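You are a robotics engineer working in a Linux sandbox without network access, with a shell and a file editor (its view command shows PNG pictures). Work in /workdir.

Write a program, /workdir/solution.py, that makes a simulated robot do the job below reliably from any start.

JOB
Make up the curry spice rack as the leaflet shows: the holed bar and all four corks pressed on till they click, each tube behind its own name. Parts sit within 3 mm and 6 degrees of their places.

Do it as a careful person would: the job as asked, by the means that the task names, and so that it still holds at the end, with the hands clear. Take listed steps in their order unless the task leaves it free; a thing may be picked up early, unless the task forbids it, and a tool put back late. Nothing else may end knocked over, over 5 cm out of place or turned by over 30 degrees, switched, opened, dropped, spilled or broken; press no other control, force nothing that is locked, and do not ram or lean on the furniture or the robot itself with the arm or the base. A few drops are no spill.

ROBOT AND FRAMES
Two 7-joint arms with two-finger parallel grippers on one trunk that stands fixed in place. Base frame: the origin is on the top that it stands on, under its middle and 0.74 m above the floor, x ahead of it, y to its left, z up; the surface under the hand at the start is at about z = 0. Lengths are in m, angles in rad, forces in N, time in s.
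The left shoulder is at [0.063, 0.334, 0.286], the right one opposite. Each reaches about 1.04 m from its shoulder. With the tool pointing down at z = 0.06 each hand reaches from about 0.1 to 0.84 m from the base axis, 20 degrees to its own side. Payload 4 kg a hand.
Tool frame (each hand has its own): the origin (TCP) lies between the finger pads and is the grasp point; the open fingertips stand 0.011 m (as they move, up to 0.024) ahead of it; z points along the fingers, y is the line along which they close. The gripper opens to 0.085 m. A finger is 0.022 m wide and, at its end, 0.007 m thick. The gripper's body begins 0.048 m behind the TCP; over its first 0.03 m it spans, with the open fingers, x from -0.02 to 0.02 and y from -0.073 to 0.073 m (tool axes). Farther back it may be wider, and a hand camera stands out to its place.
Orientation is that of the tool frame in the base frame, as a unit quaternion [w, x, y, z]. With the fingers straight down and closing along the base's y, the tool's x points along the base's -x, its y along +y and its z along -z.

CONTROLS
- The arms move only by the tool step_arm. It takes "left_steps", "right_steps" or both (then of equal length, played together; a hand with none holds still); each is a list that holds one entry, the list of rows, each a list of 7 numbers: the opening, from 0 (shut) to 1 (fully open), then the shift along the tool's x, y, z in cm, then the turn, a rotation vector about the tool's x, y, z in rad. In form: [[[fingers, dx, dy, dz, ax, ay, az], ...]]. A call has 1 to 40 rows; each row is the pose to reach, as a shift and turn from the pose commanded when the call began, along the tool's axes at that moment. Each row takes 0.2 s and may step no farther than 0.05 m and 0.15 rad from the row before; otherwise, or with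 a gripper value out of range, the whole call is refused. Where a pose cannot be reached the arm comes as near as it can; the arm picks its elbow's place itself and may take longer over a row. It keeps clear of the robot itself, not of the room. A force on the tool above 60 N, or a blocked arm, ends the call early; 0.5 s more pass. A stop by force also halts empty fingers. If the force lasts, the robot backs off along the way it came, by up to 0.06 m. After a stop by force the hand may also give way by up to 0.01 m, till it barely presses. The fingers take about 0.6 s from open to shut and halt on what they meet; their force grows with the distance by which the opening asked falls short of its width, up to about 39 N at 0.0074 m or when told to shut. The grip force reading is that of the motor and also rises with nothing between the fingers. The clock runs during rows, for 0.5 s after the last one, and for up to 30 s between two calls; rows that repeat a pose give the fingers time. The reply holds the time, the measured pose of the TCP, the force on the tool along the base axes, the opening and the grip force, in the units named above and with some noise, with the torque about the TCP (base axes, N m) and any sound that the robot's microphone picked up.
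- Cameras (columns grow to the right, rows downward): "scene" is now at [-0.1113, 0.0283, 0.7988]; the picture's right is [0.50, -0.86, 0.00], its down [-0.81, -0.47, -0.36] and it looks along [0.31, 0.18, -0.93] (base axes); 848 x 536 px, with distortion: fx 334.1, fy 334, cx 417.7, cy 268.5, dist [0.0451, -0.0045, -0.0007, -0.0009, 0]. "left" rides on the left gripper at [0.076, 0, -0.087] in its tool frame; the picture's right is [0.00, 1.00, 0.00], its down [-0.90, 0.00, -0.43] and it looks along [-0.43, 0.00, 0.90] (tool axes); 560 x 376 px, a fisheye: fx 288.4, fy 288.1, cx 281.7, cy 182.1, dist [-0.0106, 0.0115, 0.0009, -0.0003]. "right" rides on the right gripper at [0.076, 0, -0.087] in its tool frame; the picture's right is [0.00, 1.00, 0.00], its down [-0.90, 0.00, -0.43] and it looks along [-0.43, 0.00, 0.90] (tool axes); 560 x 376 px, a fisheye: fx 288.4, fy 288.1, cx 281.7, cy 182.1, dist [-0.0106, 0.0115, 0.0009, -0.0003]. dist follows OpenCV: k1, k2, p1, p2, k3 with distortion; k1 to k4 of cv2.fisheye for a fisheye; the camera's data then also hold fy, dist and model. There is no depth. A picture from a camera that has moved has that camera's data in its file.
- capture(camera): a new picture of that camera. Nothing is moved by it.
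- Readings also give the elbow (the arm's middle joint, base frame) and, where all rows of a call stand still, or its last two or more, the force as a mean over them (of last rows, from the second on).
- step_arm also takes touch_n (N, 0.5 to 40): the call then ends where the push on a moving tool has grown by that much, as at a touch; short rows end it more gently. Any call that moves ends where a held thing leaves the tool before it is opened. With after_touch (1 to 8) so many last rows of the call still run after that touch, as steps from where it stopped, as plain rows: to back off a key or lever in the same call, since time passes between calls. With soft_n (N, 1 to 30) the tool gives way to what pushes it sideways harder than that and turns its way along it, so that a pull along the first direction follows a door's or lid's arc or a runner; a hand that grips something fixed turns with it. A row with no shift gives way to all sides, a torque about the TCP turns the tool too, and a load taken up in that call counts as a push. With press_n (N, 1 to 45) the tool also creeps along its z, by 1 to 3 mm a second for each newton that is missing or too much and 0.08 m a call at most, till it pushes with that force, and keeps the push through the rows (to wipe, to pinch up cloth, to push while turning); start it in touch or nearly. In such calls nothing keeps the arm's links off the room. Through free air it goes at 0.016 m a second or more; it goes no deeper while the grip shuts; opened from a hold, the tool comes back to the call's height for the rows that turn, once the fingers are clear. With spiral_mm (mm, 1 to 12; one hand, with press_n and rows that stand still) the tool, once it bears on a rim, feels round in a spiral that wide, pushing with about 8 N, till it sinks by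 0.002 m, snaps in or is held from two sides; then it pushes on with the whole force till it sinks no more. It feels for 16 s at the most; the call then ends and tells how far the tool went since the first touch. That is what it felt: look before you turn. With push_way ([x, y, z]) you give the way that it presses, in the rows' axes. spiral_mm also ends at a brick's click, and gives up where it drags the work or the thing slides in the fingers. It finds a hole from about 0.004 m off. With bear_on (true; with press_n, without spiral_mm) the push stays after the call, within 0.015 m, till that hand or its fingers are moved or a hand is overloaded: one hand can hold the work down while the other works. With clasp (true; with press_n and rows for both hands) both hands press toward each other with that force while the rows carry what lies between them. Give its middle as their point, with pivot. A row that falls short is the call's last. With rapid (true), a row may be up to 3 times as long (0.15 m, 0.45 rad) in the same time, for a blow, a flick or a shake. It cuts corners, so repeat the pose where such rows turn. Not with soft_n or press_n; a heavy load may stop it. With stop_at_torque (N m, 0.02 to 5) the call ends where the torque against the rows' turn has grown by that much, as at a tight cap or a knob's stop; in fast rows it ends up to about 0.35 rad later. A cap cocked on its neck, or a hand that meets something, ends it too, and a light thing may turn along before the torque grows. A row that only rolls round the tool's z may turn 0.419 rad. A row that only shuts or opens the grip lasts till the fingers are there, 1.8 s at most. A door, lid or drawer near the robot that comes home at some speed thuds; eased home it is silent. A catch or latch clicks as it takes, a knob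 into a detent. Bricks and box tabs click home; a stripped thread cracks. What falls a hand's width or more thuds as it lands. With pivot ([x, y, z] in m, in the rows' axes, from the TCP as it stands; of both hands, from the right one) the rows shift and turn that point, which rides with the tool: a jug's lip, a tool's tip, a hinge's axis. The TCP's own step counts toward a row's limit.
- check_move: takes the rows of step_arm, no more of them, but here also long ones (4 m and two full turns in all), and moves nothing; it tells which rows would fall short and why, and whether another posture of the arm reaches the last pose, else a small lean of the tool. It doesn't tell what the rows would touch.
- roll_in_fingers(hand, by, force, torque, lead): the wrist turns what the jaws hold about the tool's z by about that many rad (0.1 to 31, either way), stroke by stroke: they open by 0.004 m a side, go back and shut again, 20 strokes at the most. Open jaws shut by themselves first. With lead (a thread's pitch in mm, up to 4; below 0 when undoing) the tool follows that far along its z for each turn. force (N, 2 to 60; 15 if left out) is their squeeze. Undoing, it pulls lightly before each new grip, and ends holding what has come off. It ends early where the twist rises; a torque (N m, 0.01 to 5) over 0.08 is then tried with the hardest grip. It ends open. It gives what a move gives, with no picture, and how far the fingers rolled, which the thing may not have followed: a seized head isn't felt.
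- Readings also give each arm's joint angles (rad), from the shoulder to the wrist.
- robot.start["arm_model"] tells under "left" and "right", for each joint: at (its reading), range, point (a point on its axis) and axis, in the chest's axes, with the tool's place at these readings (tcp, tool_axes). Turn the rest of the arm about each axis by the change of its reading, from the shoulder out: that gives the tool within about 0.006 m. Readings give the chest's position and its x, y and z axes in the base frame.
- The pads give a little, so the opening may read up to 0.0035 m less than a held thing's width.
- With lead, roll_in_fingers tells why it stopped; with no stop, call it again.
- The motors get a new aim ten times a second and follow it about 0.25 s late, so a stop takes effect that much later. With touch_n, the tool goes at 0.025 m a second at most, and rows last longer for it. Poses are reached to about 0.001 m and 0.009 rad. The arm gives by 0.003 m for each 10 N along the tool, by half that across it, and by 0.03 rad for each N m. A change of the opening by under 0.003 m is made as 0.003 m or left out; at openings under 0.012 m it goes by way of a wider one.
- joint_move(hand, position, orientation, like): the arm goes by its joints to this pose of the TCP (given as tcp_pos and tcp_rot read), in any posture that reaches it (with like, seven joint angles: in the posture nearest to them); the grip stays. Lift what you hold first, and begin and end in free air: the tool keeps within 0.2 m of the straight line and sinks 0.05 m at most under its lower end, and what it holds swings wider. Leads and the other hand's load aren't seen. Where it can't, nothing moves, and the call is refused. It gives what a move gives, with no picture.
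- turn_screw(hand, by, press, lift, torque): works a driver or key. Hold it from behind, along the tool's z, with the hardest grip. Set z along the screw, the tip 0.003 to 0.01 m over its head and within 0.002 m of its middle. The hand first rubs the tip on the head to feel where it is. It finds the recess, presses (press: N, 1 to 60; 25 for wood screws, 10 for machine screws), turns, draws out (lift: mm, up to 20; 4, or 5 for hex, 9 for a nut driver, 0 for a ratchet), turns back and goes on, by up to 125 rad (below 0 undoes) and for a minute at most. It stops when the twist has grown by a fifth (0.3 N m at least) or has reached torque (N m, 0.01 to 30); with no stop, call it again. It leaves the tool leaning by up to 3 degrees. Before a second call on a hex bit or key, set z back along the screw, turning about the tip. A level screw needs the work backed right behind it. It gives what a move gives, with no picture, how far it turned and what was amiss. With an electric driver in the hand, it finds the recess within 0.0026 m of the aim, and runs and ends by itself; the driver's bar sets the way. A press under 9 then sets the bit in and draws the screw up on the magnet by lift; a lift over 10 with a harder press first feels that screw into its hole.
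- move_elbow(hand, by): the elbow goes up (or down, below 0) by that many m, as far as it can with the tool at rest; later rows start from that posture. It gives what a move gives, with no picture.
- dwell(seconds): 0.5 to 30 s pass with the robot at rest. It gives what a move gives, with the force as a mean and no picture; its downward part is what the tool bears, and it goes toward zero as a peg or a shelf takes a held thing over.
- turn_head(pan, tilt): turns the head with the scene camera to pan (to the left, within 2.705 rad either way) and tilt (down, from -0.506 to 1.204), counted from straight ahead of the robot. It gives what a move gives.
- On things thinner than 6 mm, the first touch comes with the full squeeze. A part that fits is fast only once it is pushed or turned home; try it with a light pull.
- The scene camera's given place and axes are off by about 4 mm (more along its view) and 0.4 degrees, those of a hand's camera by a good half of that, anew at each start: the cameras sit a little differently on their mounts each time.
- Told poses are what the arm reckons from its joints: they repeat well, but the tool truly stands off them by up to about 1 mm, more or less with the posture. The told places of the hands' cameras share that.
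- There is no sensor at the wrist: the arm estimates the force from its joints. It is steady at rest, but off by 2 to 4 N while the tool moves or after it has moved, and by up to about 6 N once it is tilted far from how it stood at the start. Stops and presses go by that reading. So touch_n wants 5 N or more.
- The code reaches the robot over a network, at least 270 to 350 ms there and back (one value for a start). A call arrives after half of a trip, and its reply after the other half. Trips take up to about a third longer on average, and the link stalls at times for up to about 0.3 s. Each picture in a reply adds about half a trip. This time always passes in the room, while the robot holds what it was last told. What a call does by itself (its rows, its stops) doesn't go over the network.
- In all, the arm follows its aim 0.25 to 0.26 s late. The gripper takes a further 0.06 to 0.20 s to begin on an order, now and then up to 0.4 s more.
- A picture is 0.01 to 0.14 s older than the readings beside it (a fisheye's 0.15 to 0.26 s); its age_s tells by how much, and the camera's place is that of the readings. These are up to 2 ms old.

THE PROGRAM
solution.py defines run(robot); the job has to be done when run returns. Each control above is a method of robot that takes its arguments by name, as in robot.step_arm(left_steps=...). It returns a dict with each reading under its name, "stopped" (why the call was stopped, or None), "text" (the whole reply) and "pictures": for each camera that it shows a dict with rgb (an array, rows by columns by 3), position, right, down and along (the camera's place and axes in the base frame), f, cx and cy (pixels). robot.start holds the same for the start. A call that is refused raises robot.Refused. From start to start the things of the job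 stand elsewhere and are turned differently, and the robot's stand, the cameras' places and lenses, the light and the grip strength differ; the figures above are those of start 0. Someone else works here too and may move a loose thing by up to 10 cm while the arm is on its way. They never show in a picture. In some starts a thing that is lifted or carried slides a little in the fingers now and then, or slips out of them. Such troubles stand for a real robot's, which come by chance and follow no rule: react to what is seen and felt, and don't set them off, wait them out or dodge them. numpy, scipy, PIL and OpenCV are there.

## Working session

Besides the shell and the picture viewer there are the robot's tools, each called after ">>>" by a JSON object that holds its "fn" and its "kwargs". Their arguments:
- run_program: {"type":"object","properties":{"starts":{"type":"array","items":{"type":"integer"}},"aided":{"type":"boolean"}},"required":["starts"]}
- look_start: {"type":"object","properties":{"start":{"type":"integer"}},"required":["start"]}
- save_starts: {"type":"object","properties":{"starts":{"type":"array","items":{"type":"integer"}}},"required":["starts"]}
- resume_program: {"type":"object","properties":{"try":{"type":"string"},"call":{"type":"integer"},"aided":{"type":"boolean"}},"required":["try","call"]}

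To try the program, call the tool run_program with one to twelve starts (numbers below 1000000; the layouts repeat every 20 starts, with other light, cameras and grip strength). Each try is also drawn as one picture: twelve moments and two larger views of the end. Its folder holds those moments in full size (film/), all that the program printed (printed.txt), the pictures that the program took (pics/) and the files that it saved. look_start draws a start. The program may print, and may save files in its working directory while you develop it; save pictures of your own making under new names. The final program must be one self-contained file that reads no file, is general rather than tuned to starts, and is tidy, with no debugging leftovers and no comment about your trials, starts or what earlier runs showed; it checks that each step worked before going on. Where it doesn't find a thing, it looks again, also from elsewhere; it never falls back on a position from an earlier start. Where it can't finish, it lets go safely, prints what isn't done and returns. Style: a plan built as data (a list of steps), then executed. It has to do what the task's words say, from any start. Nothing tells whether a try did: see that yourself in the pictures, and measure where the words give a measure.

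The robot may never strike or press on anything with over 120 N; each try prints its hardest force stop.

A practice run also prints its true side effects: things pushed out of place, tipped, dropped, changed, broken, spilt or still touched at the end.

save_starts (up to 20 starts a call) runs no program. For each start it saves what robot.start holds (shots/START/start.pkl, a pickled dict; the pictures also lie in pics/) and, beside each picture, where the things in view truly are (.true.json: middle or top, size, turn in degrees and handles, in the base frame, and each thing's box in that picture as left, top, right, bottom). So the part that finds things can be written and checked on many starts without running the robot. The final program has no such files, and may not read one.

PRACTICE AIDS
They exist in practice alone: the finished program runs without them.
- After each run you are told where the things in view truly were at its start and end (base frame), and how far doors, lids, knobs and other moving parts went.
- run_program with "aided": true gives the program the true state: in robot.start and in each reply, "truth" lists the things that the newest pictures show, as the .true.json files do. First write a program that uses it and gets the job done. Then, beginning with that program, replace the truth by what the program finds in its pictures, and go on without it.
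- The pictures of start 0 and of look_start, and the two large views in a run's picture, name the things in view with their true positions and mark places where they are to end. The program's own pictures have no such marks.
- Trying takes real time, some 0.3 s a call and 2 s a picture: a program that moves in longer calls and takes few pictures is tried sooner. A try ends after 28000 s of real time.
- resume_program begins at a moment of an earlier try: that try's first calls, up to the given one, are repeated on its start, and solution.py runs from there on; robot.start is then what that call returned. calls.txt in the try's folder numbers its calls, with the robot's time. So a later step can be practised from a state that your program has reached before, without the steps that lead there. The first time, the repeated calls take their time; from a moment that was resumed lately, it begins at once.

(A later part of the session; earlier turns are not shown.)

>>> {"fn": "run_program", "kwargs": {"starts": [21,22,23,26,28], "aided": true}}

```text
start 21: the program ran to its end; ended at 3204 s after 1216 calls; force stops 0; side effects: none; picture: runs/016_start21/film.png
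truly, at the start (base frame, m): spice rack middle [0.252, 0.053, 0.04], turned 140.0 degrees; turmeric tube middle [0.359, -0.207, 0.063], turned -100.0 degrees; chilli tube middle [0.377, -0.104, 0.063], turned -100.0 degrees; cumin tube middle [0.35, -0.258, 0.063], turned -100.0 degrees; cardamom tube middle [0.368, -0.156, 0.063], turned -100.0 degrees; holed bar middle [0.406, 0.207, 0.006], turned 91.0 degrees; cork stopper middle [0.174, 0.258, 0.013], turned 113.0 degrees; cork stopper middle [0.287, 0.306, 0.013], turned -124.0 degrees; cork stopper middle [0.294, 0.181, 0.013], turned -157.0 degrees; cork stopper middle [0.314, 0.416, 0.013], turned -157.0 degrees; chilli storage tin middle [0.654, 0.48, 0.06], turned -94.0 degrees; leaflet middle [0.592, 0.051, 0.133], turned -84.0 degrees; filling block middle [0.363, -0.181, 0.015], turned -100.0 degrees; turmeric storage tin middle [0.663, 0.6, 0.06], turned -85.0 degrees; cumin storage tin middle [0.651, -0.28, 0.06], turned -96.0 degrees
truly, at the end (base frame, m): spice rack middle [0.252, 0.053, 0.04], turned 140.0 degrees; turmeric tube middle [0.295, 0.017, 0.07], turned 151.0 degrees; chilli tube middle [0.377, -0.105, 0.063], turned -100.0 degrees; cumin tube middle [0.35, -0.258, 0.063], turned -100.0 degrees; cardamom tube middle [0.18, -0.119, 0.012], turned 180.0 degrees; holed bar middle [0.252, 0.053, 0.076], turned 140.0 degrees; cork stopper middle [0.174, 0.258, 0.013], turned 113.0 degrees; cork stopper middle [0.287, 0.306, 0.013], turned -124.0 degrees; cork stopper middle [0.294, 0.181, 0.013], turned -157.0 degrees; cork stopper middle [0.314, 0.416, 0.013], turned -157.0 degrees
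90 SETBACK the turmeric slipped out of the fingers
93 DROPPED turmeric [([0.359, -0.207, 0.063], 0)]
140 SETBACK the cardamom slipped out of the fingers
143 DROPPED cardamom [([0.262, -0.079, 0.013], 90)]
301 SETBACK no hand can take the cardamom as it lies
453 SETBACK no hand can take the cardamom as it lies
608 SETBACK no hand can take the cardamom as it lies
757 SETBACK no hand can take the cardamom as it lies
906 SETBACK no hand can take the cardamom as it lies
1061 SETBACK no hand can take the cardamom as it lies
1210 SETBACK no hand can take the cardamom as it lies
Stopped, as no hand can take the cardamom as it lies. Not done: put the cardamom tube behind its name; put a cork on the turmeric tube; press a cork on the turmeric tube; put a cork on the cardamom tube; press a cork on the cardamom tube
1214 VERDICT BAD [  0.    1.  183.  342.3 218.3 200.3 182.8 172.  169.4] snaps 1 cpu 334

start 22: the program ran to its end; ended at 2738 s after 1270 calls; force stops 0; side effects: none; picture: runs/016_start22/film.png
truly, at the start (base frame, m): spice rack middle [0.307, 0.115, 0.04], turned -90.0 degrees; turmeric tube middle [0.381, -0.208, 0.063], turned -57.0 degrees; chilli tube middle [0.325, -0.121, 0.063], turned -57.0 degrees; cumin tube middle [0.409, -0.252, 0.063], turned -57.0 degrees; cardamom tube middle [0.353, -0.165, 0.063], turned -57.0 degrees; holed bar middle [0.37, 0.369, 0.006], turned 11.0 degrees; cork stopper middle [0.18, 0.066, 0.013], turned 61.0 degrees; cork stopper middle [0.343, 0.265, 0.013], turned -104.0 degrees; cork stopper middle [0.213, 0.229, 0.013], turned -169.0 degrees; cork stopper middle [0.428, 0.186, 0.013], turned -40.0 degrees; filling block middle [0.367, -0.187, 0.015], turned -57.0 degrees; leaflet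 middle [0.622, 0.121, 0.133], turned -87.0 degrees; cumin storage tin middle [0.651, -0.28, 0.06], turned -96.0 degrees; cardamom storage tin middle [0.652, -0.4, 0.06], turned -96.0 degrees; chilli storage tin middle [0.654, 0.48, 0.06], turned -94.0 degrees
truly, at the end (base frame, m): spice rack middle [0.307, 0.114, 0.04], turned -90.0 degrees; turmeric tube middle [0.308, 0.172, 0.07], turned 58.0 degrees; chilli tube middle [0.325, -0.121, 0.063], turned -57.0 degrees; cumin tube middle [0.409, -0.252, 0.063], turned -57.0 degrees; cardamom tube middle [0.307, 0.057, 0.07], turned 156.0 degrees; holed bar middle [0.307, 0.114, 0.076], turned -90.0 degrees; cork stopper middle [0.18, 0.066, 0.013], turned 61.0 degrees; cork stopper middle [0.425, 0.202, 0.013], turned -41.0 degrees; cork stopper middle [0.18, -0.06, 0.013], turned -63.0 degrees; cork stopper middle [0.16, 0.094, 0.015], turned -69.0 degrees
90 SETBACK the turmeric slipped out of the fingers
93 DROPPED turmeric [([0.424, 0.033, 0.013], 90)]
208 SETBACK the fingers didn't close on the turmeric
407 SETBACK the cardamom slipped out of the fingers
410 DROPPED cardamom [([0.359, -0.148, 0.088], 0)]
428 SETBACK things round the cardamom are no longer as they were
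599 SETBACK the cork doesn't go onto its seat
633 SETBACK the cork slipped out of the fingers
636 DROPPED cork [([0.16, 0.094, 0.015], 90)]
671 SETBACK the cork slipped out of the fingers
674 DROPPED cork [([0.425, 0.202, 0.013], 180), ([0.16, 0.094, 0.015], 90)]
791 SETBACK the cork doesn't go onto its seat
907 SETBACK the cork doesn't go onto its seat
1024 SETBACK the cork doesn't go onto its seat
1141 SETBACK the cork doesn't go onto its seat
1258 SETBACK the cork doesn't go onto its seat
Stopped, as the cork doesn't go onto its seat. Not done: put a cork on the turmeric tube; press a cork on the turmeric tube; put a cork on the cardamom tube; press a cork on the cardamom tube
1266 VERDICT BAD [  0.    1.5 254.7 361.7   0.5 167.  178.  173.1 170.9] snaps 1 cpu 197

start 23: the program ran to its end; ended at 1174 s after 494 calls; force stops 0; side effects: none; picture: runs/016_start23/film.png
truly, at the start (base frame, m): spice rack middle [0.35, -0.024, 0.04], turned 114.0 degrees; turmeric tube middle [0.209, -0.238, 0.063], turned -80.0 degrees; chilli tube middle [0.191, -0.136, 0.063], turned -80.0 degrees; cumin tube middle [0.217, -0.29, 0.063], turned -80.0 degrees; cardamom tube middle [0.2, -0.187, 0.063], turned -80.0 degrees; holed bar middle [0.318, 0.281, 0.006], turned -80.0 degrees; cork stopper middle [0.42, 0.172, 0.013], turned 90.0 degrees; cork stopper middle [0.144, 0.245, 0.013], turned 125.0 degrees; cork stopper middle [0.18, 0.035, 0.013], turned -143.0 degrees; cork stopper middle [0.153, 0.11, 0.013], turned -93.0 degrees; leaflet middle [0.63, 0.035, 0.133], turned -90.0 degrees; cumin storage tin middle [0.651, -0.38, 0.06], turned -96.0 degrees; cardamom storage tin middle [0.652, -0.5, 0.06], turned -96.0 degrees; chilli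 storage tin middle [0.654, 0.38, 0.06], turned -94.0 degrees; filling block middle [0.204, -0.213, 0.015], turned -80.0 degrees
truly, at the end (base frame, m): spice rack middle [0.35, -0.024, 0.04], turned 114.0 degrees; turmeric tube middle [0.374, -0.077, 0.07], turned -101.0 degrees; chilli tube middle [0.191, -0.136, 0.063], turned -80.0 degrees; cumin tube middle [0.217, -0.29, 0.063], turned -80.0 degrees; cardamom tube middle [0.327, 0.028, 0.07], turned -159.0 degrees; holed bar middle [0.35, -0.024, 0.076], turned -66.0 degrees; cork stopper middle [0.327, 0.028, 0.127], turned 97.0 degrees; cork stopper middle [0.374, -0.077, 0.127], turned -107.0 degrees; cork stopper middle [0.135, 0.029, 0.015], turned -84.0 degrees; cork stopper middle [0.307, -0.113, 0.015], turned 169.0 degrees
89 SETBACK the turmeric slipped out of the fingers
93 DROPPED turmeric [([0.266, -0.18, 0.058], 0)]
141 SETBACK the cardamom slipped out of the fingers
144 DROPPED cardamom [([0.161, 0.048, 0.012], 90)]
257 SETBACK the cork slipped out of the fingers
260 DROPPED cork [([0.102, 0.47, 0.015], 90), ([0.135, 0.029, 0.015], 90)]
360 SETBACK the cork slipped out of the fingers
364 DROPPED cork [([0.102, 0.47, 0.015], 90), ([0.135, 0.029, 0.015], 90), ([0.307, -0.113, 0.015], 90)]
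382 SETBACK the cork doesn't show as it should
The rack is made up: the bar and the four corks have clicked.
490 VERDICT BAD [  0.    1.3 191.8 309.9   0.5   1.2  39.2  37.9   0.2] snaps 3 cpu 99

start 26: the program ran to its end; ended at 2318 s after 1009 calls; force stops 0; side effects: none; picture: runs/016_start26/film.png
truly, at the start (base frame, m): spice rack middle [0.342, 0.0, 0.04], turned 37.0 degrees; turmeric tube middle [0.274, -0.266, 0.063], turned -127.0 degrees; chilli tube middle [0.337, -0.183, 0.063], turned -127.0 degrees; cumin tube middle [0.242, -0.307, 0.063], turned -127.0 degrees; cardamom tube middle [0.305, -0.224, 0.063], turned -127.0 degrees; holed bar middle [0.372, 0.252, 0.006], turned -87.0 degrees; cork stopper middle [0.179, 0.154, 0.013], turned 77.0 degrees; cork stopper middle [0.304, 0.201, 0.013], turned 51.0 degrees; cork stopper middle [0.17, 0.214, 0.013], turned -59.0 degrees; cork stopper middle [0.199, 0.082, 0.013], turned -82.0 degrees; filling block middle [0.29, -0.245, 0.015], turned -127.0 degrees; leaflet middle [0.597, 0.023, 0.133], turned -84.0 degrees; cumin storage tin middle [0.651, -0.38, 0.06], turned -96.0 degrees; chilli storage tin middle [0.654, 0.38, 0.06], turned -94.0 degrees
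truly, at the end (base frame, m): spice rack middle [0.342, 0.0, 0.04], turned 37.0 degrees; turmeric tube middle [0.388, 0.329, 0.012], turned 60.0 degrees; chilli tube middle [0.337, -0.183, 0.063], turned -127.0 degrees; cumin tube middle [0.242, -0.307, 0.063], turned -127.0 degrees; cardamom tube middle [0.305, -0.224, 0.063], turned -127.0 degrees; holed bar middle [0.342, 0.0, 0.076], turned -143.0 degrees; cork stopper middle [0.179, 0.154, 0.013], turned 77.0 degrees; cork stopper middle [0.304, 0.201, 0.013], turned 51.0 degrees; cork stopper middle [0.17, 0.214, 0.013], turned -59.0 degrees; cork stopper middle [0.199, 0.082, 0.013], turned -82.0 degrees
51 SETBACK things round the bar are no longer as they were
57 SETBACK things round the bar are no longer as they were
105 SETBACK the turmeric slipped out of the fingers
108 DROPPED turmeric [([0.445, -0.044, 0.013], 90)]
241 SETBACK no hand can take the turmeric as it lies
369 SETBACK no hand can take the turmeric as it lies
496 SETBACK no hand can take the turmeric as it lies
623 SETBACK no hand can take the turmeric as it lies
751 SETBACK no hand can take the turmeric as it lies
878 SETBACK no hand can take the turmeric as it lies
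1005 SETBACK no hand can take the turmeric as it lies
Stopped, as no hand can take the turmeric as it lies. Not done: put the turmeric tube behind its name; put the cardamom tube behind its name; put a cork on the turmeric tube; press a cork on the turmeric tube; put a cork on the cardamom tube; press a cork on the cardamom tube
1008 VERDICT BAD [  0.  379.  172.  338.7 271.2 189.8 195.1 207.4 218.5] snaps 1 cpu 196

start 28: the program ran to its end; ended at 957 s after 428 calls; force stops 0; side effects: none; picture: runs/016_start28/film.png
truly, at the start (base frame, m): spice rack middle [0.234, 0.087, 0.04], turned -163.0 degrees; turmeric tube middle [0.414, -0.297, 0.063], turned -85.0 degrees; chilli tube middle [0.404, -0.193, 0.063], turned -85.0 degrees; cumin tube middle [0.419, -0.349, 0.063], turned -85.0 degrees; cardamom tube middle [0.409, -0.245, 0.063], turned -85.0 degrees; holed bar middle [0.323, 0.269, 0.006], turned -96.0 degrees; cork stopper middle [0.093, 0.216, 0.013], turned -130.0 degrees; cork stopper middle [0.291, -0.03, 0.013], turned -100.0 degrees; cork stopper middle [0.326, -0.123, 0.013], turned 10.0 degrees; cork stopper middle [0.211, -0.072, 0.013], turned 112.0 degrees; leaflet middle [0.548, 0.101, 0.133], turned -91.0 degrees; filling block middle [0.411, -0.271, 0.015], turned -85.0 degrees; cumin storage tin middle [0.651, -0.38, 0.06], turned -96.0 degrees; cardamom storage tin middle [0.652, -0.5, 0.06], turned -96.0 degrees
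truly, at the end (base frame, m): spice rack middle [0.234, 0.086, 0.04], turned -163.0 degrees; turmeric tube middle [0.288, 0.103, 0.07], turned -150.0 degrees; chilli tube middle [0.404, -0.193, 0.063], turned -85.0 degrees; cumin tube middle [0.419, -0.349, 0.063], turned -85.0 degrees; cardamom tube middle [0.179, 0.07, 0.07], turned -103.0 degrees; holed bar middle [0.234, 0.086, 0.076], turned 17.0 degrees; cork stopper middle [0.179, 0.07, 0.127], turned -7.0 degrees; cork stopper middle [0.288, 0.103, 0.127], turned -97.0 degrees; cork stopper middle [0.382, -0.112, 0.013], turned -9.0 degrees; cork stopper middle [0.214, -0.097, 0.015], turned 169.0 degrees
57 SETBACK the bar slipped out of the fingers
60 DROPPED bar [([0.326, 0.268, 0.006], 0)]
77 SETBACK things round the bar are no longer as they were
123 SETBACK the turmeric slipped out of the fingers
126 DROPPED turmeric [([0.35, -0.005, 0.058], 0)]
173 SETBACK the cardamom slipped out of the fingers
176 DROPPED cardamom [([0.272, -0.155, 0.013], 90)]
292 SETBACK the cork slipped out of the fingers
295 DROPPED cork [([0.214, -0.097, 0.015], 90)]
330 SETBACK the cork slipped out of the fingers
333 DROPPED cork [([0.382, -0.112, 0.013], 180), ([0.214, -0.097, 0.015], 90)]
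The rack is made up: the bar and the four corks have clicked.
424 VERDICT BAD [  0.    0.8 322.6 475.1   1.    0.6  37.6  38.3   0.8] snaps 3 cpu 76
```

```bash
cd /workdir && ls dev runs | head -150 && wc -l dev/p*.py && cat dev/build.sh dev/cfg.sh dev/lg.sh
```

```text
dev:
base.py
build.sh
bundle.py
cfg.sh
ed.py
inhand.py
lg.sh
mont.py
mounts.py
ov.py
p1_geometry.py
p2_view.py
p3_hand.py
p4_world.py
p5_rig.py
p6_grasp.py
p7_job.py
p9_dev.py
show.py
t_cork.py
t_cork2.py
t_held.py
t_scene.py

runs:
002_start1
003_start2
004_start2
005_start2
006_start2
007_start2
008_start0
008_start1
008_start3
008_start4
008_start5
008_start6
008_start7
008_start8
008_start9
009_start20
009_start21
009_start22
009_start23
009_start25
009_start26
009_start28
009_start6
010_start1
010_start4
010_start9
011_start0
011_start2
011_start3
011_start4
011_start5
011_start6
011_start7
011_start8
011_start9
012_start20
012_start21
012_start22
012_start24
012_start25
012_start27
013_start20
014_start20
015_start21
015_start22
015_start23
015_start24
015_start27
015_start29
016_start21
016_start22
016_start23
016_start26
016_start28
  309 dev/p1_geometry.py
  321 dev/p2_view.py
  189 dev/p3_hand.py
  245 dev/p4_world.py
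  122 dev/p5_rig.py
  170 dev/p6_grasp.py
  415 dev/p7_job.py
   73 dev/p9_dev.py
 1844 total
#!/bin/bash
cd /workdir
if [ "$1" = final ]; then cat dev/p[1-8]_*.py | grep -v '# DEV$' > solution.py; else cat dev/p[1-9]_*.py > solution.py; fi
python3 -c "import solution"
#!/bin/bash
cd /workdir; sed -i "s/^FAULTS = .*/FAULTS = dict($1)/; s/^KEEP = .*/KEEP = '$2'/" dev/p9_dev.py; dev/build.sh
#!/bin/bash
# lg.sh run from to
awk -F'[][ ]' -v a=$2 -v b=$3 '$2>=a && $2<=b' /workdir/runs/$1/log.txt | grep -vE "guess|refine (tin|leaflet|block)${4:+|$4}" | cut -c1-170
```

```bash
cd /workdir && cat dev/p7_job.py
```

```text
# ---------------------------------------------------------------- the job

TRIES = 8
HAND_OVER = (0.45, 0, 0.45)
PRESS_FORCES = (15, 20, 25, 30, 35, 40, 45)
IN_FINGERS = (0.0004, 0.0005, 0.001, 0.003, 0.01, 0.005)
# Where to aim, in the rack's axes, each time that a part doesn't go in.
AIMS = [(0, 0)] * 2 + [circle(0.0015, 0, 6)[k][:2] for k in (0, 2, 4, 3, 5, 1)]


class Job:
    """The steps of the plan. Each may be begun again after a setback."""

    def __init__(self, robot):
        self.rig = Rig(robot)
        self.table = self.rig.table
        self.calibrated, self.written_off = False, set()
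        self.grasp = None
        # The seats that the part in hand may fall into, and the parts that have clicked.
        self.near_seats, self.clicked = [], set()

    @property
    def rack(self):
        return self.table.named("rack")[0]

    # ---- finding

    def examine(self, part):
        """Looks closely at a doubtful part; forgets it if it isn't there."""
        seats = [seat for seat in self.near_seats if seat.name == part.name]
        for _ in range(2):
            place = part.middle
            part.local, part.holder = part.pose, None
            if not self.table.locate(self.rig.close_views(part), part, seats):
                self.table.forget(part)
                return
            if norm((part.middle - place)[:2]) < 0.04:
                break
        part.doubtful = False

    def clear_doubts(self, view, examined):
        """Examines the doubtful parts, and patches in a view that may be missing ones."""
        for part in self.table.loose():
            if part.doubtful and KINDS[part.name].colour:
                self.examine(part)
        for name in sorted(self.table.missing() - self.written_off):
            for place in self.table.patches(view, name)[:2] if KINDS[name].colour else []:
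                if name in self.table.missing() and all(norm(place - p) > 0.03 for p in examined):
                    examined.append(place)
                    part = self.table.add(name, (*place[:2], 0))
                    part.doubtful = True
                    self.examine(part)

    def survey(self, *needed):
        """Looks till all things are accounted for, or at the least the needed ones."""
        self.written_off -= set(needed)
        examined = []
        for view in self.rig.views():
            for thing in self.table.take_stock(view):
                thing.doubtful = self.calibrated and thing.name in HANDLING
            if self.calibrated:
                self.clear_doubts(view, examined)
            if self.table.missing() <= self.written_off:
                break
        self.rig.park_all()
        self.written_off = self.table.missing()
        for name in needed:
            if all(thing.doubtful for thing in self.table.named(name)):
                raise Setback(f"the {name} can't be found")

    # ---- taking

    def home_in(self, grasp):
        """Brings the hand before a standing part, by its own pictures. Gives the pose to grip."""
        hand, part = grasp.hand, grasp.part
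        root, name, planned = part.holder or part, part.name, part.pose
        for _ in range(2):
            view = hand.look()
            if (not self.table.measure(view, root)
                    or name == "bar" and not self.table.rings_show([view], part)):
                root.doubtful = True
                raise Setback(f"the {root.name} doesn't show as it should")
            for thing in self.table.loose():
                if thing is not root and thing.name in STOCK and not thing.doubtful \
                        and thing.distance(part.middle[None]) < 0.12:
                    self.table.recheck(view, thing)
            if root is not part:
                self.table.name_tubes(view, root)
            tool = part.pose @ inv(planned) @ grasp.tool
            if (part.name != name or norm((tool - grasp.tool)[:3, 3]) > 0.02
                    or not self.table.missing() <= self.written_off
                    or self.table.clearance(apply(tool, hand.points()), [part]) < 0):
                raise Setback(f"things round the {name} are no longer as they were")
            hand.follow([shifted(tool, BACK_OFF * grasp.lift / norm(grasp.lift))], 0.025)
        return tool

    def take(self, grasp):
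        hand, part = grasp.hand, grasp.part
        tool, lifted = grasp.tool, shifted(grasp.tool, grasp.lift)
        hand.opening = opening = grasp.grip.width + grasp.grip.room
        if part.stands:
            self.rig.travel(hand, arc(hand, lifted, lifted, TRAVEL_HEIGHT)[0])
            tool = self.home_in(grasp)
        else:
            self.rig.travel(hand, lifted)
        if not hand.feel(tool, force=8.0) or hand.is_at(tool, 0.003):
            hand.set_fingers(0.0)
        slack = 0.004 if part.stands else grasp.grip.width - EMPTY_WIDTH
        if hand.opening > 0 or abs(hand.width - grasp.grip.width) > slack:
            (part.holder or part).doubtful = True
            hand.set_fingers(opening)
            hand.shift(grasp.lift)
            raise Setback(f"the fingers didn't close on the {part.name}")
        self.grasp = grasp._replace(hold=grasp.hold.copy())
        if part.stands:
            self.grasp.hold[[0, 2], 3] = apply(inv(hand.pose), part.place)[[0, 2]]
        if part.holder:
            self.near_seats.append(Thing(part.name, None, part.local, part.holder))
        part.local, part.holder, hand.load = self.grasp.hold, hand.gripper, part
        self.clicked.discard(part)
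        hand.shift(grasp.lift, 0.01)

    def turn_over(self, giver):
        """Passes the bar to the other hand, which takes it by its other face. Gives that hand."""
        bar, taker = giver.load, self.rig.hands[giver.side > 0]
        self.rig.travel(giver, tool_pose(HAND_OVER, giver.side * PI / 2, -PI / 2))
        x = apply(inv(bar.pose), HAND_OVER)[0]
        pads = apply(bar.pose, (x - np.copysign(0.045, x), 0, HANDLING["bar"].height))
        tool = tool_pose(pads, taker.side * PI / 2, -PI / 2) @ frame(-0.01 * UP)
        taker.opening = MAX_OPENING
        taker.follow(self.rig.way(taker, tool @ frame(-0.1 * UP)))
        taker.follow([tool], 0.01)
        taker.set_fingers(0.0)
        hold = inv(taker.pose) @ bar.pose
        giver.let_go(MAX_OPENING)
        bar.local, bar.holder, taker.load = hold, taker.gripper, bar
        giver.shift(-0.1 * giver.aim[:3, 2])
        return taker

    def set_down(self, hand):
        """Sets the hand's load down at a free place on the table."""
        part = hand.load
        lean = lean_of(self.grasp.tool) + self.grasp.grip.righting
        if part.name == "bar" and part.local[2, 2] > 0.98 and hand.width > BAR_WIDTH - 0.004:
            hand, lean = self.turn_over(hand), 0
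        for _, tool in restings(self.table, hand, part, part.local, lean,
                                self.table.free_places(part))[:20]:
            above = shifted(tool, BACK_OFF * UP)
            if hand.can_follow(self.rig.way(hand, above) + [tool]):
                break
        else:
            raise Setback(f"there is no room to set the {part.name} down")
        self.rig.travel(hand, above)
        hand.feel(shifted(tool, -0.004 * UP), 0.003, 6.0)
        on_edge = part.name == "bar" and hand.width < BAR_HEIGHT + 0.004
        hand.let_go(hand.width + self.grasp.grip.room)
        if on_edge:
            hand.shift(0.025 * UP)
            hand.shift(0.01 * UP - 0.03 * part.pose[:3, 2], 0.004)
        hand.shift(-BACK_OFF * hand.aim[:3, 2], 0.008)

    def fetch(self, seat):
        """Takes a part for a seat; one that lies badly is first stood at a free place."""
        for _ in range(5):
            self.survey("rack", seat.name)
            if self.part_on(seat):
                return
            self.near_seats = [seat]
            parts = [p for p in self.table.named(seat.name) if p not in self.table.family(self.rack)]
            if not parts:
                raise Setback(f"no {seat.name} can be found")
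            fallen = [part for part in parts if not part.stands]
            righting = fallen_bar_grips if seat.name == "bar" else fallen_round_grips
            grasp = best_move(move for part in parts if part.stands
                              for move in moves_to_seat(self.rig, part, seat))
            if grasp:
                self.take(grasp)
                return
            for chosen, grips in ((fallen, righting), (parts, shifting_grips)):
                grasp = grasp or best_move(move for part in chosen
                                           for move in moves_to_table(self.rig, part, grips(part)))
            if grasp is None:
                parts[0].doubtful = parts[0].holder is None
                break
            self.take(grasp)
            self.set_down(grasp.hand)
        raise Setback(f"no hand can take the {seat.name} as it lies")

    # ---- putting

    def seat_for(self, name, spice):
        if name == "bar":
            return Thing(name, None, frame(POST_TOP * UP), self.rack)
        if name == "tube":
            place = (HOLE_X[SPICES.index(spice)], 0, POCKET_FLOOR)
            return Thing(spice, None, frame(place), self.rack)
        return Thing(name, None, frame((TUBE_HEIGHT - PLUG_HEIGHT) * UP), *self.table.named(spice))

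    def part_on(self, seat):
        return next((p for p in self.table.named(seat.name) if p.holder is seat.holder), None)

    def measure_load(self, hand, view):
        """Measures how the load sits in the fingers, in which it may have slid or swung."""
        part, hold = hand.load, self.grasp.hold
        others, pads = self.table.others([part]), apply(hold, HANDLING[part.name].height * UP)
        slides = np.arange(0, 0.028 if part.name in SPICES else 0.011, 0.0025)
        for swings in ((0,), (-0.05, 0.05, -0.1, 0.1, -0.17, 0.17)):
            fits = []
            for swing, slide in itertools.product(swings, slides):
                start = shifted(about(pads, frame(pitch=swing)) @ hold, -slide * hand.pose[2, :3])
                part.local = start
                match = fit([view], [part], others, IN_FINGERS, pads)
                fits.append((match - 0.1 * (slide > 0), part.local))
            match, part.local = max(fits, key=lambda pair: pair[0])
            log('held', part, match, hold, np.round([f[0] for f in fits[:12]], 2))  # DEV
            if match > GOOD_MATCH:
                return
        part.local = hold
        raise Setback(f"the {part.name} doesn't show in the fingers as it should")

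    def look_at_seat(self, hand):
        view, before = hand.look(), self.rack.place
        if not self.table.measure(view, self.rack):
            self.rack.doubtful = True
        if self.rack.doubtful or norm(self.rack.place - before) > 0.015:
            raise Setback("the rack is no longer where it was")
        return view

    def stations(self, hand, seat):
        """Two poses of the load beside its seat, high and low, that leave the rack in sight."""
        part, options = hand.load, []
        low = HANDLING[part.name].entry + 0.022
        top = max(hull[:, 2].max() for p in self.table.family(self.rack) for hull in p.hulls())
        high = max(low, top + 0.025 - seat.place[2])
        for (cost, turn), y, z in itertools.product(
                seatings(self.table, hand, part, part.local, seat),
                (-0.06, 0.06, -0.035, 0.035), (low, low + 0.05)):
            poses = [frame((0, y, max(z, high)), turn), frame((0, y, z), turn),
                     frame(z * UP, turn), frame(yaw=turn)]
            tools = [seat.pose @ pose @ inv(part.local) for pose in poses]
            if min(self.rig.gap(hand, tool) for tool in tools[:3]) > 0.01:
                cost += (hand.strain(tools[1]) + 40 * (z - abs(y))
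                         + 4 * norm((tools[0] - hand.aim)[:2, 3]))
                options.append((cost, poses, tools))
        for cost, poses, tools in sorted(options, key=lambda option: option[0])[:20]:
            if np.isfinite(cost) and hand.can_follow(self.rig.way(hand, tools[0]) + tools[1:]):
                return poses[:2]
        raise Setback(f"the {hand.name} hand can't bring the {part.name} to its seat")

    def put(self, hand, seat):
        """Puts the hand's load on its seat, by sight from beside it and then by touch."""
        part, handling = hand.load, HANDLING[seat.name]
        high, low = self.stations(hand, seat)

        def tool(pose):
            return seat.pose @ pose @ inv(part.local)

        self.rig.travel(hand, tool(high))
        self.measure_load(hand, self.look_at_seat(hand))
        for x, y in AIMS:
            for _ in range(4):
                hand.follow([tool(low)], 0.02)
                self.measure_load(hand, self.look_at_seat(hand))
                if hand.is_at(tool(low), 0.003):
                    break
            hand.follow([tool(frame((x, y, low[2, 3]), yaw_of(low)))], 0.02)
            clicks = hand.clicks
            touched = hand.feel(tool(frame((x, y, -0.006), yaw_of(low))), 0.003)
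            short = part.place[2] - seat.place[2]
            log('short', round(short * 1000, 1), touched, hand.force)  # DEV
            if hand.clicks > clicks:
                self.clicked.add(part)
            if part in self.clicked or (touched and short < (0.008 if part.name == "cork" else 0.005)):
                hand.let_go(handling.width + FINGER_ROOM)
                part.local, part.holder, part.doubtful = seat.local, seat.holder, False
                hand.shift(0.045 * UP)
                return
            hand.shift((low[2, 3] - short) * UP)
        raise Setback(f"the {part.name} doesn't go onto its seat")

    def unseat(self, part, reason):
        part.local, part.holder, part.doubtful = part.pose, None, True
        raise Setback(f"the {part.name} {reason}")

    def over_top(self, part):
        """Brings a hand over a fitted part. Gives it, and its pose on the part to press."""
        top = 2 * apply(inv(part.pose), part.middle)
        options = []
        for hand, spin, lean in itertools.product(self.rig.hands, ACROSS_ROW, LEANS):
            pose = tool_pose(top + 0.011 * abs(np.sin(lean)) * UP, spin, lean)
            pose = pose @ frame((-0.008 * np.sign(lean), 0, -tip_reach(0)))
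            tool = part.pose @ pose
            cost = pose_cost(self.table, hand, tool, 0.03 * UP, 0, [part])
            options.append((cost + 10 * abs(lean) + norm(hand.polar(tool) - hand.polar(hand.aim)),
                            hand, pose))
        for cost, hand, pose in sorted(options, key=lambda option: option[0])[:20]:
            tool = part.pose @ pose
            above = shifted(tool, 0.03 * UP)
            self.rig.park_all(but=hand)
            way = [above] if hand.is_at(above, 0.03) else self.rig.way(hand, above)
            if np.isfinite(cost) and hand.can_follow(way + [tool, shifted(tool, 0.05 * UP)]):
                hand.follow(way)
                return hand, pose
        raise Setback(f"no hand can press the {part.name}")

    # ---- the steps of the plan

    def get_ready(self):
        for hand in self.rig.hands:
            hand.unwind()
        view = self.rig.scene_view()
        self.table.take_stock(view)
        while len(self.table.named("tin")) < len(SPICES) and self.table.discover(view, "tin"):
            pass

    def calibrate(self, camera):
        if camera == "scene":
            self.rig.calibrate_scene(self.rack)
            self.calibrated = True
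        else:
            self.survey("rack")
            self.rig.calibrate_hand(self.rig.hands[camera == "right"], self.rack)

    def fit(self, name, spice=None):
        """Puts a part on its seat, and sees that it is there."""
        seat = self.seat_for(name, spice)
        if not self.part_on(seat):
            self.fetch(seat)
        if self.part_on(seat):
            return
        hand, part = self.grasp.hand, self.grasp.part
        try:
            self.put(hand, seat)
        except Setback as setback:
            log('once', setback)  # DEV
            if hand.load is None or self.rack.doubtful:
                raise
            self.put(hand, seat)
        if self.table.seated_match([self.look_at_seat(hand)], part, seat) < GOOD_MATCH:
            self.unseat(part, "doesn't show on its seat")

    def press(self, name, spice=None):
        """Presses a part down with the shut fingers, ever harder till it clicks."""
        self.fit(name, spice)
        part = self.part_on(self.seat_for(name, spice))
        hand, pose = self.over_top(part)
        self.look_at_seat(hand)
        tool, clicks, entry = part.pose @ pose, hand.clicks, HANDLING[name].entry
        hand.set_fingers(0.0)
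        hand.follow([shifted(tool, 0.02 * UP)])
        touched = hand.feel(shifted(tool, -0.008 * UP), 0.003)
        for force in PRESS_FORCES if touched else ():
            hand.push(force)
            log('press', force, hand.force, ((hand.pose - tool)[:3, 3] * 1000).round(1), hand.clicks - clicks)  # DEV
            if hand.clicks > clicks:
                self.clicked.add(part)
            if part in self.clicked or not -0.005 < (hand.pose - tool)[2, 3] < entry - 0.002:
                break
        level = touched and -0.005 < (hand.pose - tool)[2, 3] < 0.0025
        hand.shift(0.05 * UP)
        if not level:
            self.unseat(part, "isn't down on its seat")
        if part not in self.clicked:
            self.unseat(part, "doesn't click")

    def stand_clear(self):
        self.rig.park_all()

    # ---- carrying the plan out

    def free_hands(self):
        for hand in self.rig.hands:
            if hand.load:
                self.set_down(hand)

    def attempt(self, action, *details):
        """Does a step, and begins it again after a setback. Gives the last setback, or None."""
        for _ in range(TRIES):
            try:
                self.free_hands()
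                action(self, *details)
                return None
            except (Setback, self.rig.robot.Refused) as setback:
                log('SETBACK', setback)  # DEV
                reason = setback
        return reason


Step = namedtuple("Step", "words action details", defaults=((),))
PLAN = [
    Step("find the things", Job.get_ready),
    *[Step(f"calibrate the {camera} camera", Job.calibrate, (camera,))
      for camera in ("left", "right", "scene")],
    Step("put the bar on the posts", Job.fit, ("bar",)),
    Step("press the bar on", Job.press, ("bar",)),
    *[Step(f"put the {spice} tube behind its name", Job.fit, ("tube", spice)) for spice in SPICES],
    *[Step(f"{verb} a cork on the {spice} tube", action, ("cork", spice))
      for spice in SPICES for verb, action in (("put", Job.fit), ("press", Job.press))],
    Step("take the hands clear", Job.stand_clear)]


def run(robot):
    robot = Spy(robot)  # DEV
    job = Job(robot)
    robot.job = job  # DEV
    for number, step in enumerate(PLAN):
        log('STEP', step.words)  # DEV
        setback = job.attempt(step.action, *step.details)
        if setback:
            job.attempt(Job.stand_clear)
            print(f"Stopped, as {setback}. Not done:", "; ".join(s.words for s in PLAN[number:]))
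            break
    else:
        print("The rack is made up: the bar and the four corks have clicked.")
    robot.verdict()  # DEV
```

```bash
cd /workdir && cat dev/p6_grasp.py dev/p9_dev.py
```

```text
# ---------------------------------------------------------------- choosing grasps

# How a part is taken and put: its width; the height on it that the pads take, and how far
# the fingertips reach past that; the yaws of the hand on it; the yaws that it may have on
# its seat, each with a cost; and how far over its seat it first meets what takes it.
Handling = namedtuple("Handling", "width height depth spins seatings entry")
ACROSS_ROW = [turn + skew for turn in (0, PI) for skew in (0, -PI / 6, PI / 6)]
ALL_ROUND = np.arange(24) * PI / 12
HANDLING = {
    "bar": Handling(BAR_WIDTH, 0.006, 0.0045, (0, PI), {0: 0, PI: 0}, PIN_TOP - POST_TOP),
    "cork": Handling(2 * CAP_RADIUS, 0.020, 0.0065, ALL_ROUND,
                     {turn: abs(np.sin(turn)) for turn in ACROSS_ROW}, PLUG_HEIGHT),
    **dict.fromkeys(SPICES, Handling(2 * TUBE_RADIUS, 0.090, 0.006, ACROSS_ROW, {0: 0, PI: 8},
                                     POST_TOP + BAR_HEIGHT - POCKET_FLOOR))}
LEANS = np.arange(-3, 4) * 0.17
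WIDE_LEANS = np.arange(-6, 7) * 0.16
FINGER_ROOM, BACK_OFF, OUT_OF_BLOCK = 0.013, 0.04, 0.085

# A place for the pads on a part: the point, the hand's yaw, the width there, how far the
# fingertips go past it, the change of lean that brings the part nearer to upright, how far
# the hand may lean after that, and how much wider than the part the fingers open.
Grip = namedtuple("Grip", "point yaw width depth righting lean room", defaults=(1.0, FINGER_ROOM))
# A way to take a part: the tool's pose, the part's pose in it, and the shift that lifts it.
Grasp = namedtuple("Grasp", "cost hand part grip tool hold lift")


def plain_grips(part):
    handling = HANDLING[part.name]
    return [Grip(apply(part.pose, handling.height * UP), yaw_of(part.pose) + spin,
                 handling.width, handling.depth, 0) for spin in handling.spins]


def fallen_bar_grips(bar):
    """Grips across the bar, and with a finger in each of two holes."""
    length, breadth, thickness = bar.pose[:3, :3].T
    for sign, x in itertools.product((-1, 1), WEB_X[1:-1]):
        yaw = np.arctan2(sign * length[1], sign * length[0])
        across = frame(yaw=yaw)[:3, 1]
        width = BAR_WIDTH * abs(breadth @ across) + BAR_HEIGHT * abs(thickness @ across)
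        if not 0.4 < abs(breadth[2]) < 0.8:
            yield Grip(bar.middle + x / 2 * length, yaw, width, 0.0045 + 0.016 * abs(breadth[2]),
                       -np.arcsin(sign * length[2]))
        if abs(length[2]) < 0.2:
            roll = np.arctan(thickness @ across / (thickness[2] + 1e-9))
            yield Grip(bar.middle + x * length, yaw + PI / 2, WEB_WIDTH, 0.003, roll, 0.12, 0.007)


def fallen_round_grips(part):
    handling, axis = HANDLING[part.name], part.pose[:3, 2]
    heading = np.arctan2(axis[1], axis[0])
    if part.name != "cork":
        places = [(height, handling.width) for height in (0.09, 0.075, 0.06)]
    elif axis[2] < -0.8:
        places = [(PLUG_HEIGHT / 3, 2 * PLUG_RADIUS)]
    else:
        places = [(handling.height, handling.width)]
    upended = abs(axis[2]) > 0.98
    for (height, width), yaw in itertools.product(
            places, ALL_ROUND[::2] if upended else (heading, heading + PI)):
        tilt = np.arctan2(axis @ frame(yaw=yaw)[:3, 0], axis[2])
        for righting in [tilt] if abs(tilt) < 2 else [wrap(tilt - PI / 2), wrap(tilt + PI / 2)]:
            yield Grip(apply(part.pose, height * UP), yaw, width, handling.depth, righting)


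def shifting_grips(part):
    """Grips that only get a part out of a tight place, as it lies."""
    grips = fallen_bar_grips(part) if part.name == "bar" else fallen_round_grips(part)
    for grip in grips:
        yield grip._replace(righting=0)
        if part.name == "cork" and abs(part.pose[2, 2]) < 0.5:
            yield Grip(part.middle, grip.yaw + PI / 2, CORK_HEIGHT, grip.depth, 0)
    if part.name == "cork" and part.pose[2, 2] > 0.7:
        yield from plain_grips(part)


def pose_cost(table, hand, tool, lift, opening, ignored):
    """How unfit a pose is for taking or putting a part; infinite if impossible."""
    poses = [tool, shifted(tool, lift)]
    strain, points = max(map(hand.strain, poses)), hand_points(round(opening, 3))
    heights = apply(tool, points)[:, 2] + 0.1 * np.minimum(points[:, 2], 0)
    if np.isinf(strain) or heights.min() < 0.001:
        return np.inf
    gap = min(table.clearance(apply(pose, points), ignored, 0.02) for pose in poses)
    if gap < 0.002:
        return np.inf
    return strain + 4 * abs(lean_of(tool)) + 8 * ramp(gap, 0.02, 0.002) ** 2


def grasps(rig, part, grips, leans):
    """The ways in which a hand can take a part by one of the grips."""
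    for grip, hand, lean in itertools.product(grips, rig.hands, leans):
        tips = tool_pose(grip.point, grip.yaw, lean) @ frame(grip.depth * UP)
        sunk = 0.0015 + 0.011 * abs(np.sin(lean)) - tips[2, 3]
        tool = shifted(tips, max(sunk, 0) * UP) @ frame(-tip_reach(grip.width) * UP)
        lift = OUT_OF_BLOCK * UP if part.holder else -BACK_OFF * tool[:3, 2]
        points = hand_points(round(grip.width, 3))
        if (abs(lean + grip.righting) < grip.lean
                and part.distance(apply(tool, points[points[:, 2] < -0.04])) > 0.003):
            cost = pose_cost(rig.table, hand, tool, lift, grip.width + grip.room, [part])
            cost += 10 * (grip.room < FINGER_ROOM)
            if np.isfinite(cost):
                yield Grasp(cost, hand, part, grip, tool, inv(tool) @ part.pose, lift)


def seatings(table, hand, part, hold, seat):
    """The ways to put a part, held so, on a seat: (cost, yaw on the seat), the best first."""
    handling = HANDLING[part.name]
    costs = [(extra + pose_cost(table, hand, seat.pose @ frame(yaw=turn) @ inv(hold),
                                (handling.entry + 0.02) * UP, handling.width + FINGER_ROOM,
                                [part, seat.holder]), turn)
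             for turn, extra in handling.seatings.items()]
    return sorted(pair for pair in costs if np.isfinite(pair[0]))


def moves_to_seat(rig, part, seat):
    """The ways for one hand to take a standing part to a seat: (cost, grasp, the tool there)."""
    known = {}
    for grasp in grasps(rig, part, plain_grips(part), LEANS):
        hand = grasp.hand
        if part.name == "cork":
            grasp = grasp._replace(hold=grasp.hold @ frame(yaw=grasp.grip.yaw - yaw_of(part.pose)))
        key = hand, tuple(grasp.hold.round(3).flat)
        if key not in known:
            known[key] = seatings(rig.table, hand, part, grasp.hold, seat)
        for cost, turn in known[key][:2]:
            put = seat.pose @ frame(yaw=turn) @ inv(grasp.hold)
            swing = abs(hand.polar(put)[3] - hand.polar(grasp.tool)[3])
            yield grasp.cost + cost + 0.15 * swing + abs(grasp.hold[0, 1]), grasp, put


def restings(table, hand, part, hold, lean, places):
    """The ways to set a part, held so, down on the table: (cost, tool), the best first."""
    held = Thing("", part.shape, hold)
    hull, opening = np.vstack(held.hulls()), HANDLING[part.name].width + FINGER_ROOM
    tips = np.array(grid((-0.013, 0.013), (0,), tip_reach(0) + 0.001))
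    found = []
    for (rank, place), yaw in itertools.product(enumerate(places), ALL_ROUND[::2]):
        tool = tool_pose((0, 0, 0), yaw, lean)
        x, y, _ = place - apply(tool, held.middle)
        tool = shifted(tool, (x, y, -apply(tool, np.vstack([hull, tips]))[:, 2].min()))
        gap = table.clearance(apply(tool, hull), [part])
        cost = pose_cost(table, hand, tool, BACK_OFF * UP, opening, [part])
        if np.isfinite(cost) and gap > 0.008:
            found.append((cost + 0.5 * rank + 4 * ramp(gap, 0.05, 0.008), tool))
    return sorted(found, key=lambda pair: pair[0])


def moves_to_table(rig, part, grips):
    """The ways to take a part to a free place: (cost, grasp, the tool there)."""
    places = rig.table.free_places(part)
    ranked = sorted(grasps(rig, part, list(grips), WIDE_LEANS),
                    key=lambda g: g.cost + 4 * abs(lean_of(g.tool) + g.grip.righting))
    for grasp in ranked[:40]:
        lean = lean_of(grasp.tool) + grasp.grip.righting
        for cost, put in restings(rig.table, grasp.hand, part, grasp.hold, lean, places)[:1]:
            yield grasp.cost + cost, grasp, put


def best_move(moves):
    """The grasp of the best move that the arm finds it can carry through, or None."""
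    for cost, grasp, put in sorted(moves, key=lambda move: move[0])[:40]:
        hand, lifted = grasp.hand, shifted(grasp.tool, grasp.lift)
        log('grasp', hand.name, round(cost, 2), hand.polar(grasp.tool).round(2), hand.polar(put).round(2))  # DEV
        height = TRAVEL_HEIGHT + 0.07 * (grasp.part.name in SPICES)
        if hand.can_follow(arc(hand, hand.aim, lifted, TRAVEL_HEIGHT) + [grasp.tool, lifted]
                           + arc(hand, lifted, put, height)):
            return grasp
    return None




import pickle, time
TRUTH = []
CALLS = [0, 0.0]
FAULTS = dict(cork=2,turmeric=1,cardamom=1)
KEEP = 'bar|turmeric|cardamom'
PLAN = [x for i, x in enumerate(PLAN) if i < 4 or __import__('re').search(KEEP, x.words)]
def log(*a):
    if len(a) >= 4 and isinstance(a[1], Thing):
        t, before = a[1], a[3]
        d = inv(before) @ t.local
        c = t.middle if t.name != 'rack' else apply(t.pose, (0, 0, .04))
        text = f'{a[0]} {t.name} q={a[2]:.2f} at {c.round(3)} d={((t.local - before)[:3, 3] * 1000).round(1)} r={np.degrees(turn_of(d)).round(1)}'
        m = [x for x in TRUTH if t.name in x['name'] and ('tin' in x['name']) == (t.name == 'tin')]
        if m and t.name != 'leaflet':
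            b = min(m, key=lambda x: norm(c - x['centre']))
            text += f" ERR {((c - b['centre']) * 1000).round(1)} yaw {np.degrees(wrap(2 * (yaw_of(t.pose) - np.radians(b['yaw']))) / 2):.1f} tilt {b['tilt']}/{np.degrees(np.arccos(np.clip(t.pose[2, 2], -1, 1))):.1f}"
        a = [text, *a[4:]]
    if LOG_FILE:
        with open(LOG_FILE, 'a') as f: print(f'[{CALLS[0]} {CALLS[1]:.0f}s]', *a, file=f)
    if not LOG_FILE or a[0] in ('SETBACK', 'DROPPED', 'REFUSED', 'VERDICT'): print(CALLS[0], *[str(x)[:110 if LOG_FILE else 999] for x in a])
LOG_FILE = None
class Spy:
    def __init__(s, r):
        global LOG_FILE
        LOG_FILE = 'log.txt'
        s.r = r; s.start = r.start; s.Refused = r.Refused; s.last = r.start; s.job = None; s.snaps = 0; s.fell = None
        s.rng = np.random.default_rng(); s.faults = dict(FAULTS)
        np.set_printoptions(suppress=True, linewidth=200)
    def verdict(s):
        s.job.rig.scene_view()
        if not [t for t in TRUTH if 'rack' in t['name']]: return log('VERDICT', 'no truth; snaps', s.snaps)
        r = [t for t in TRUTH if 'rack' in t['name']][0]
        back = inv(frame((*r['centre'][:2], 0), np.radians(r['yaw'])))
        want = [('bar', (0, 0, .076))] + [(sp + ' tube', (x, 0, .0695)) for sp, x in zip(SPICES, HOLE_X)] + [('cork', (x, 0, .127)) for x in HOLE_X]
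        errs = [min([norm(apply(back, t['centre']) - p) for t in TRUTH if n in t['name']] + [9]) * 1000 for n, p in want]
        log('VERDICT', 'OK' if max(errs) < 3 and s.snaps == 5 else 'BAD', np.round(errs, 1), 'snaps', s.snaps, 'cpu', round(time.process_time()))
    def inject(s, kw):
        for h in s.job.rig.hands:
            rows = kw.get(h.name + '_steps', [[]])[0]
            if h.load and s.faults.get(h.load.name, 0) > 0 and len(rows) > 6 and 'touch_n' not in kw and any(x.function == "put" for x in __import__("inspect").stack()):
                s.faults[h.load.name] -= 1
                k = int(s.rng.integers(1, len(rows) + 1))
                op = (h.width + .004) / MAX_OPENING
                cut = rows[:k] + [[op] + r[1:] for r in (rows + rows[-1:] * 2)[k:k + 2]]
                cut += [cut[-1]] * 2
                s.r.step_arm(**{h.name + '_steps': [cut]})
                o = s.r.step_arm(**{h.name + '_steps': [[[0] * 7]]})
                o['stopped'] = f'injected drop at row {k} of {len(rows)}: the held thing left the tool'
                return o
    def __getattr__(s, n):
        def f(**kw):
            CALLS[0] += 1
            try: o = (n == 'step_arm' and s.job and s.inject(kw)) or getattr(s.r, n)(**kw)
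            except s.Refused as e:
                log('REFUSED', n, e); raise
            if 'time_s' in o: CALLS[1] = o['time_s']; s.last = o
            if n == 'capture':
                TRUTH[:] = o.get('truth', [])
                T = s.job.table.things
                state = dict(things=[(t.name, t.local, T.index(t.holder) if t.holder in T else None if t.holder is None else 'hand', t.doubtful) for t in T],
                             mounts=[h.mount for h in s.job.rig.hands], shift=s.job.rig.scene_shift, hold=s.job.grasp and s.job.grasp.hold)
                pickle.dump(({**{k: v for k, v in s.last.items() if k != 'pictures'}, 'state': state}, o), open(f'cap{CALLS[0]:03d}.pkl', 'wb'))
                if s.fell and kw['camera'] == 'scene':
                    log('DROPPED', s.fell, [(t['centre'], t['tilt']) for t in TRUTH if s.fell in t['name'] and 'tin' not in t['name'] and (s.fell != 'cork' or t['tilt'] > 3)]); s.fell = None
            if n == 'check_move' and 'short' in o['text']: log('CHECK', o['text'][:250])
            st = o.get('stopped')
            if st and 'left the tool' in st: s.fell = [h.load.name for h in s.job.rig.hands if h.load][:1] and [h.load.name for h in s.job.rig.hands if h.load][0]
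            if st and 'as much as was asked' not in st: log('STOPPED', st)
            if o.get('heard'): log('HEARD', o['heard']); s.snaps += 'snap' in o['heard']
            return o
        return f
```

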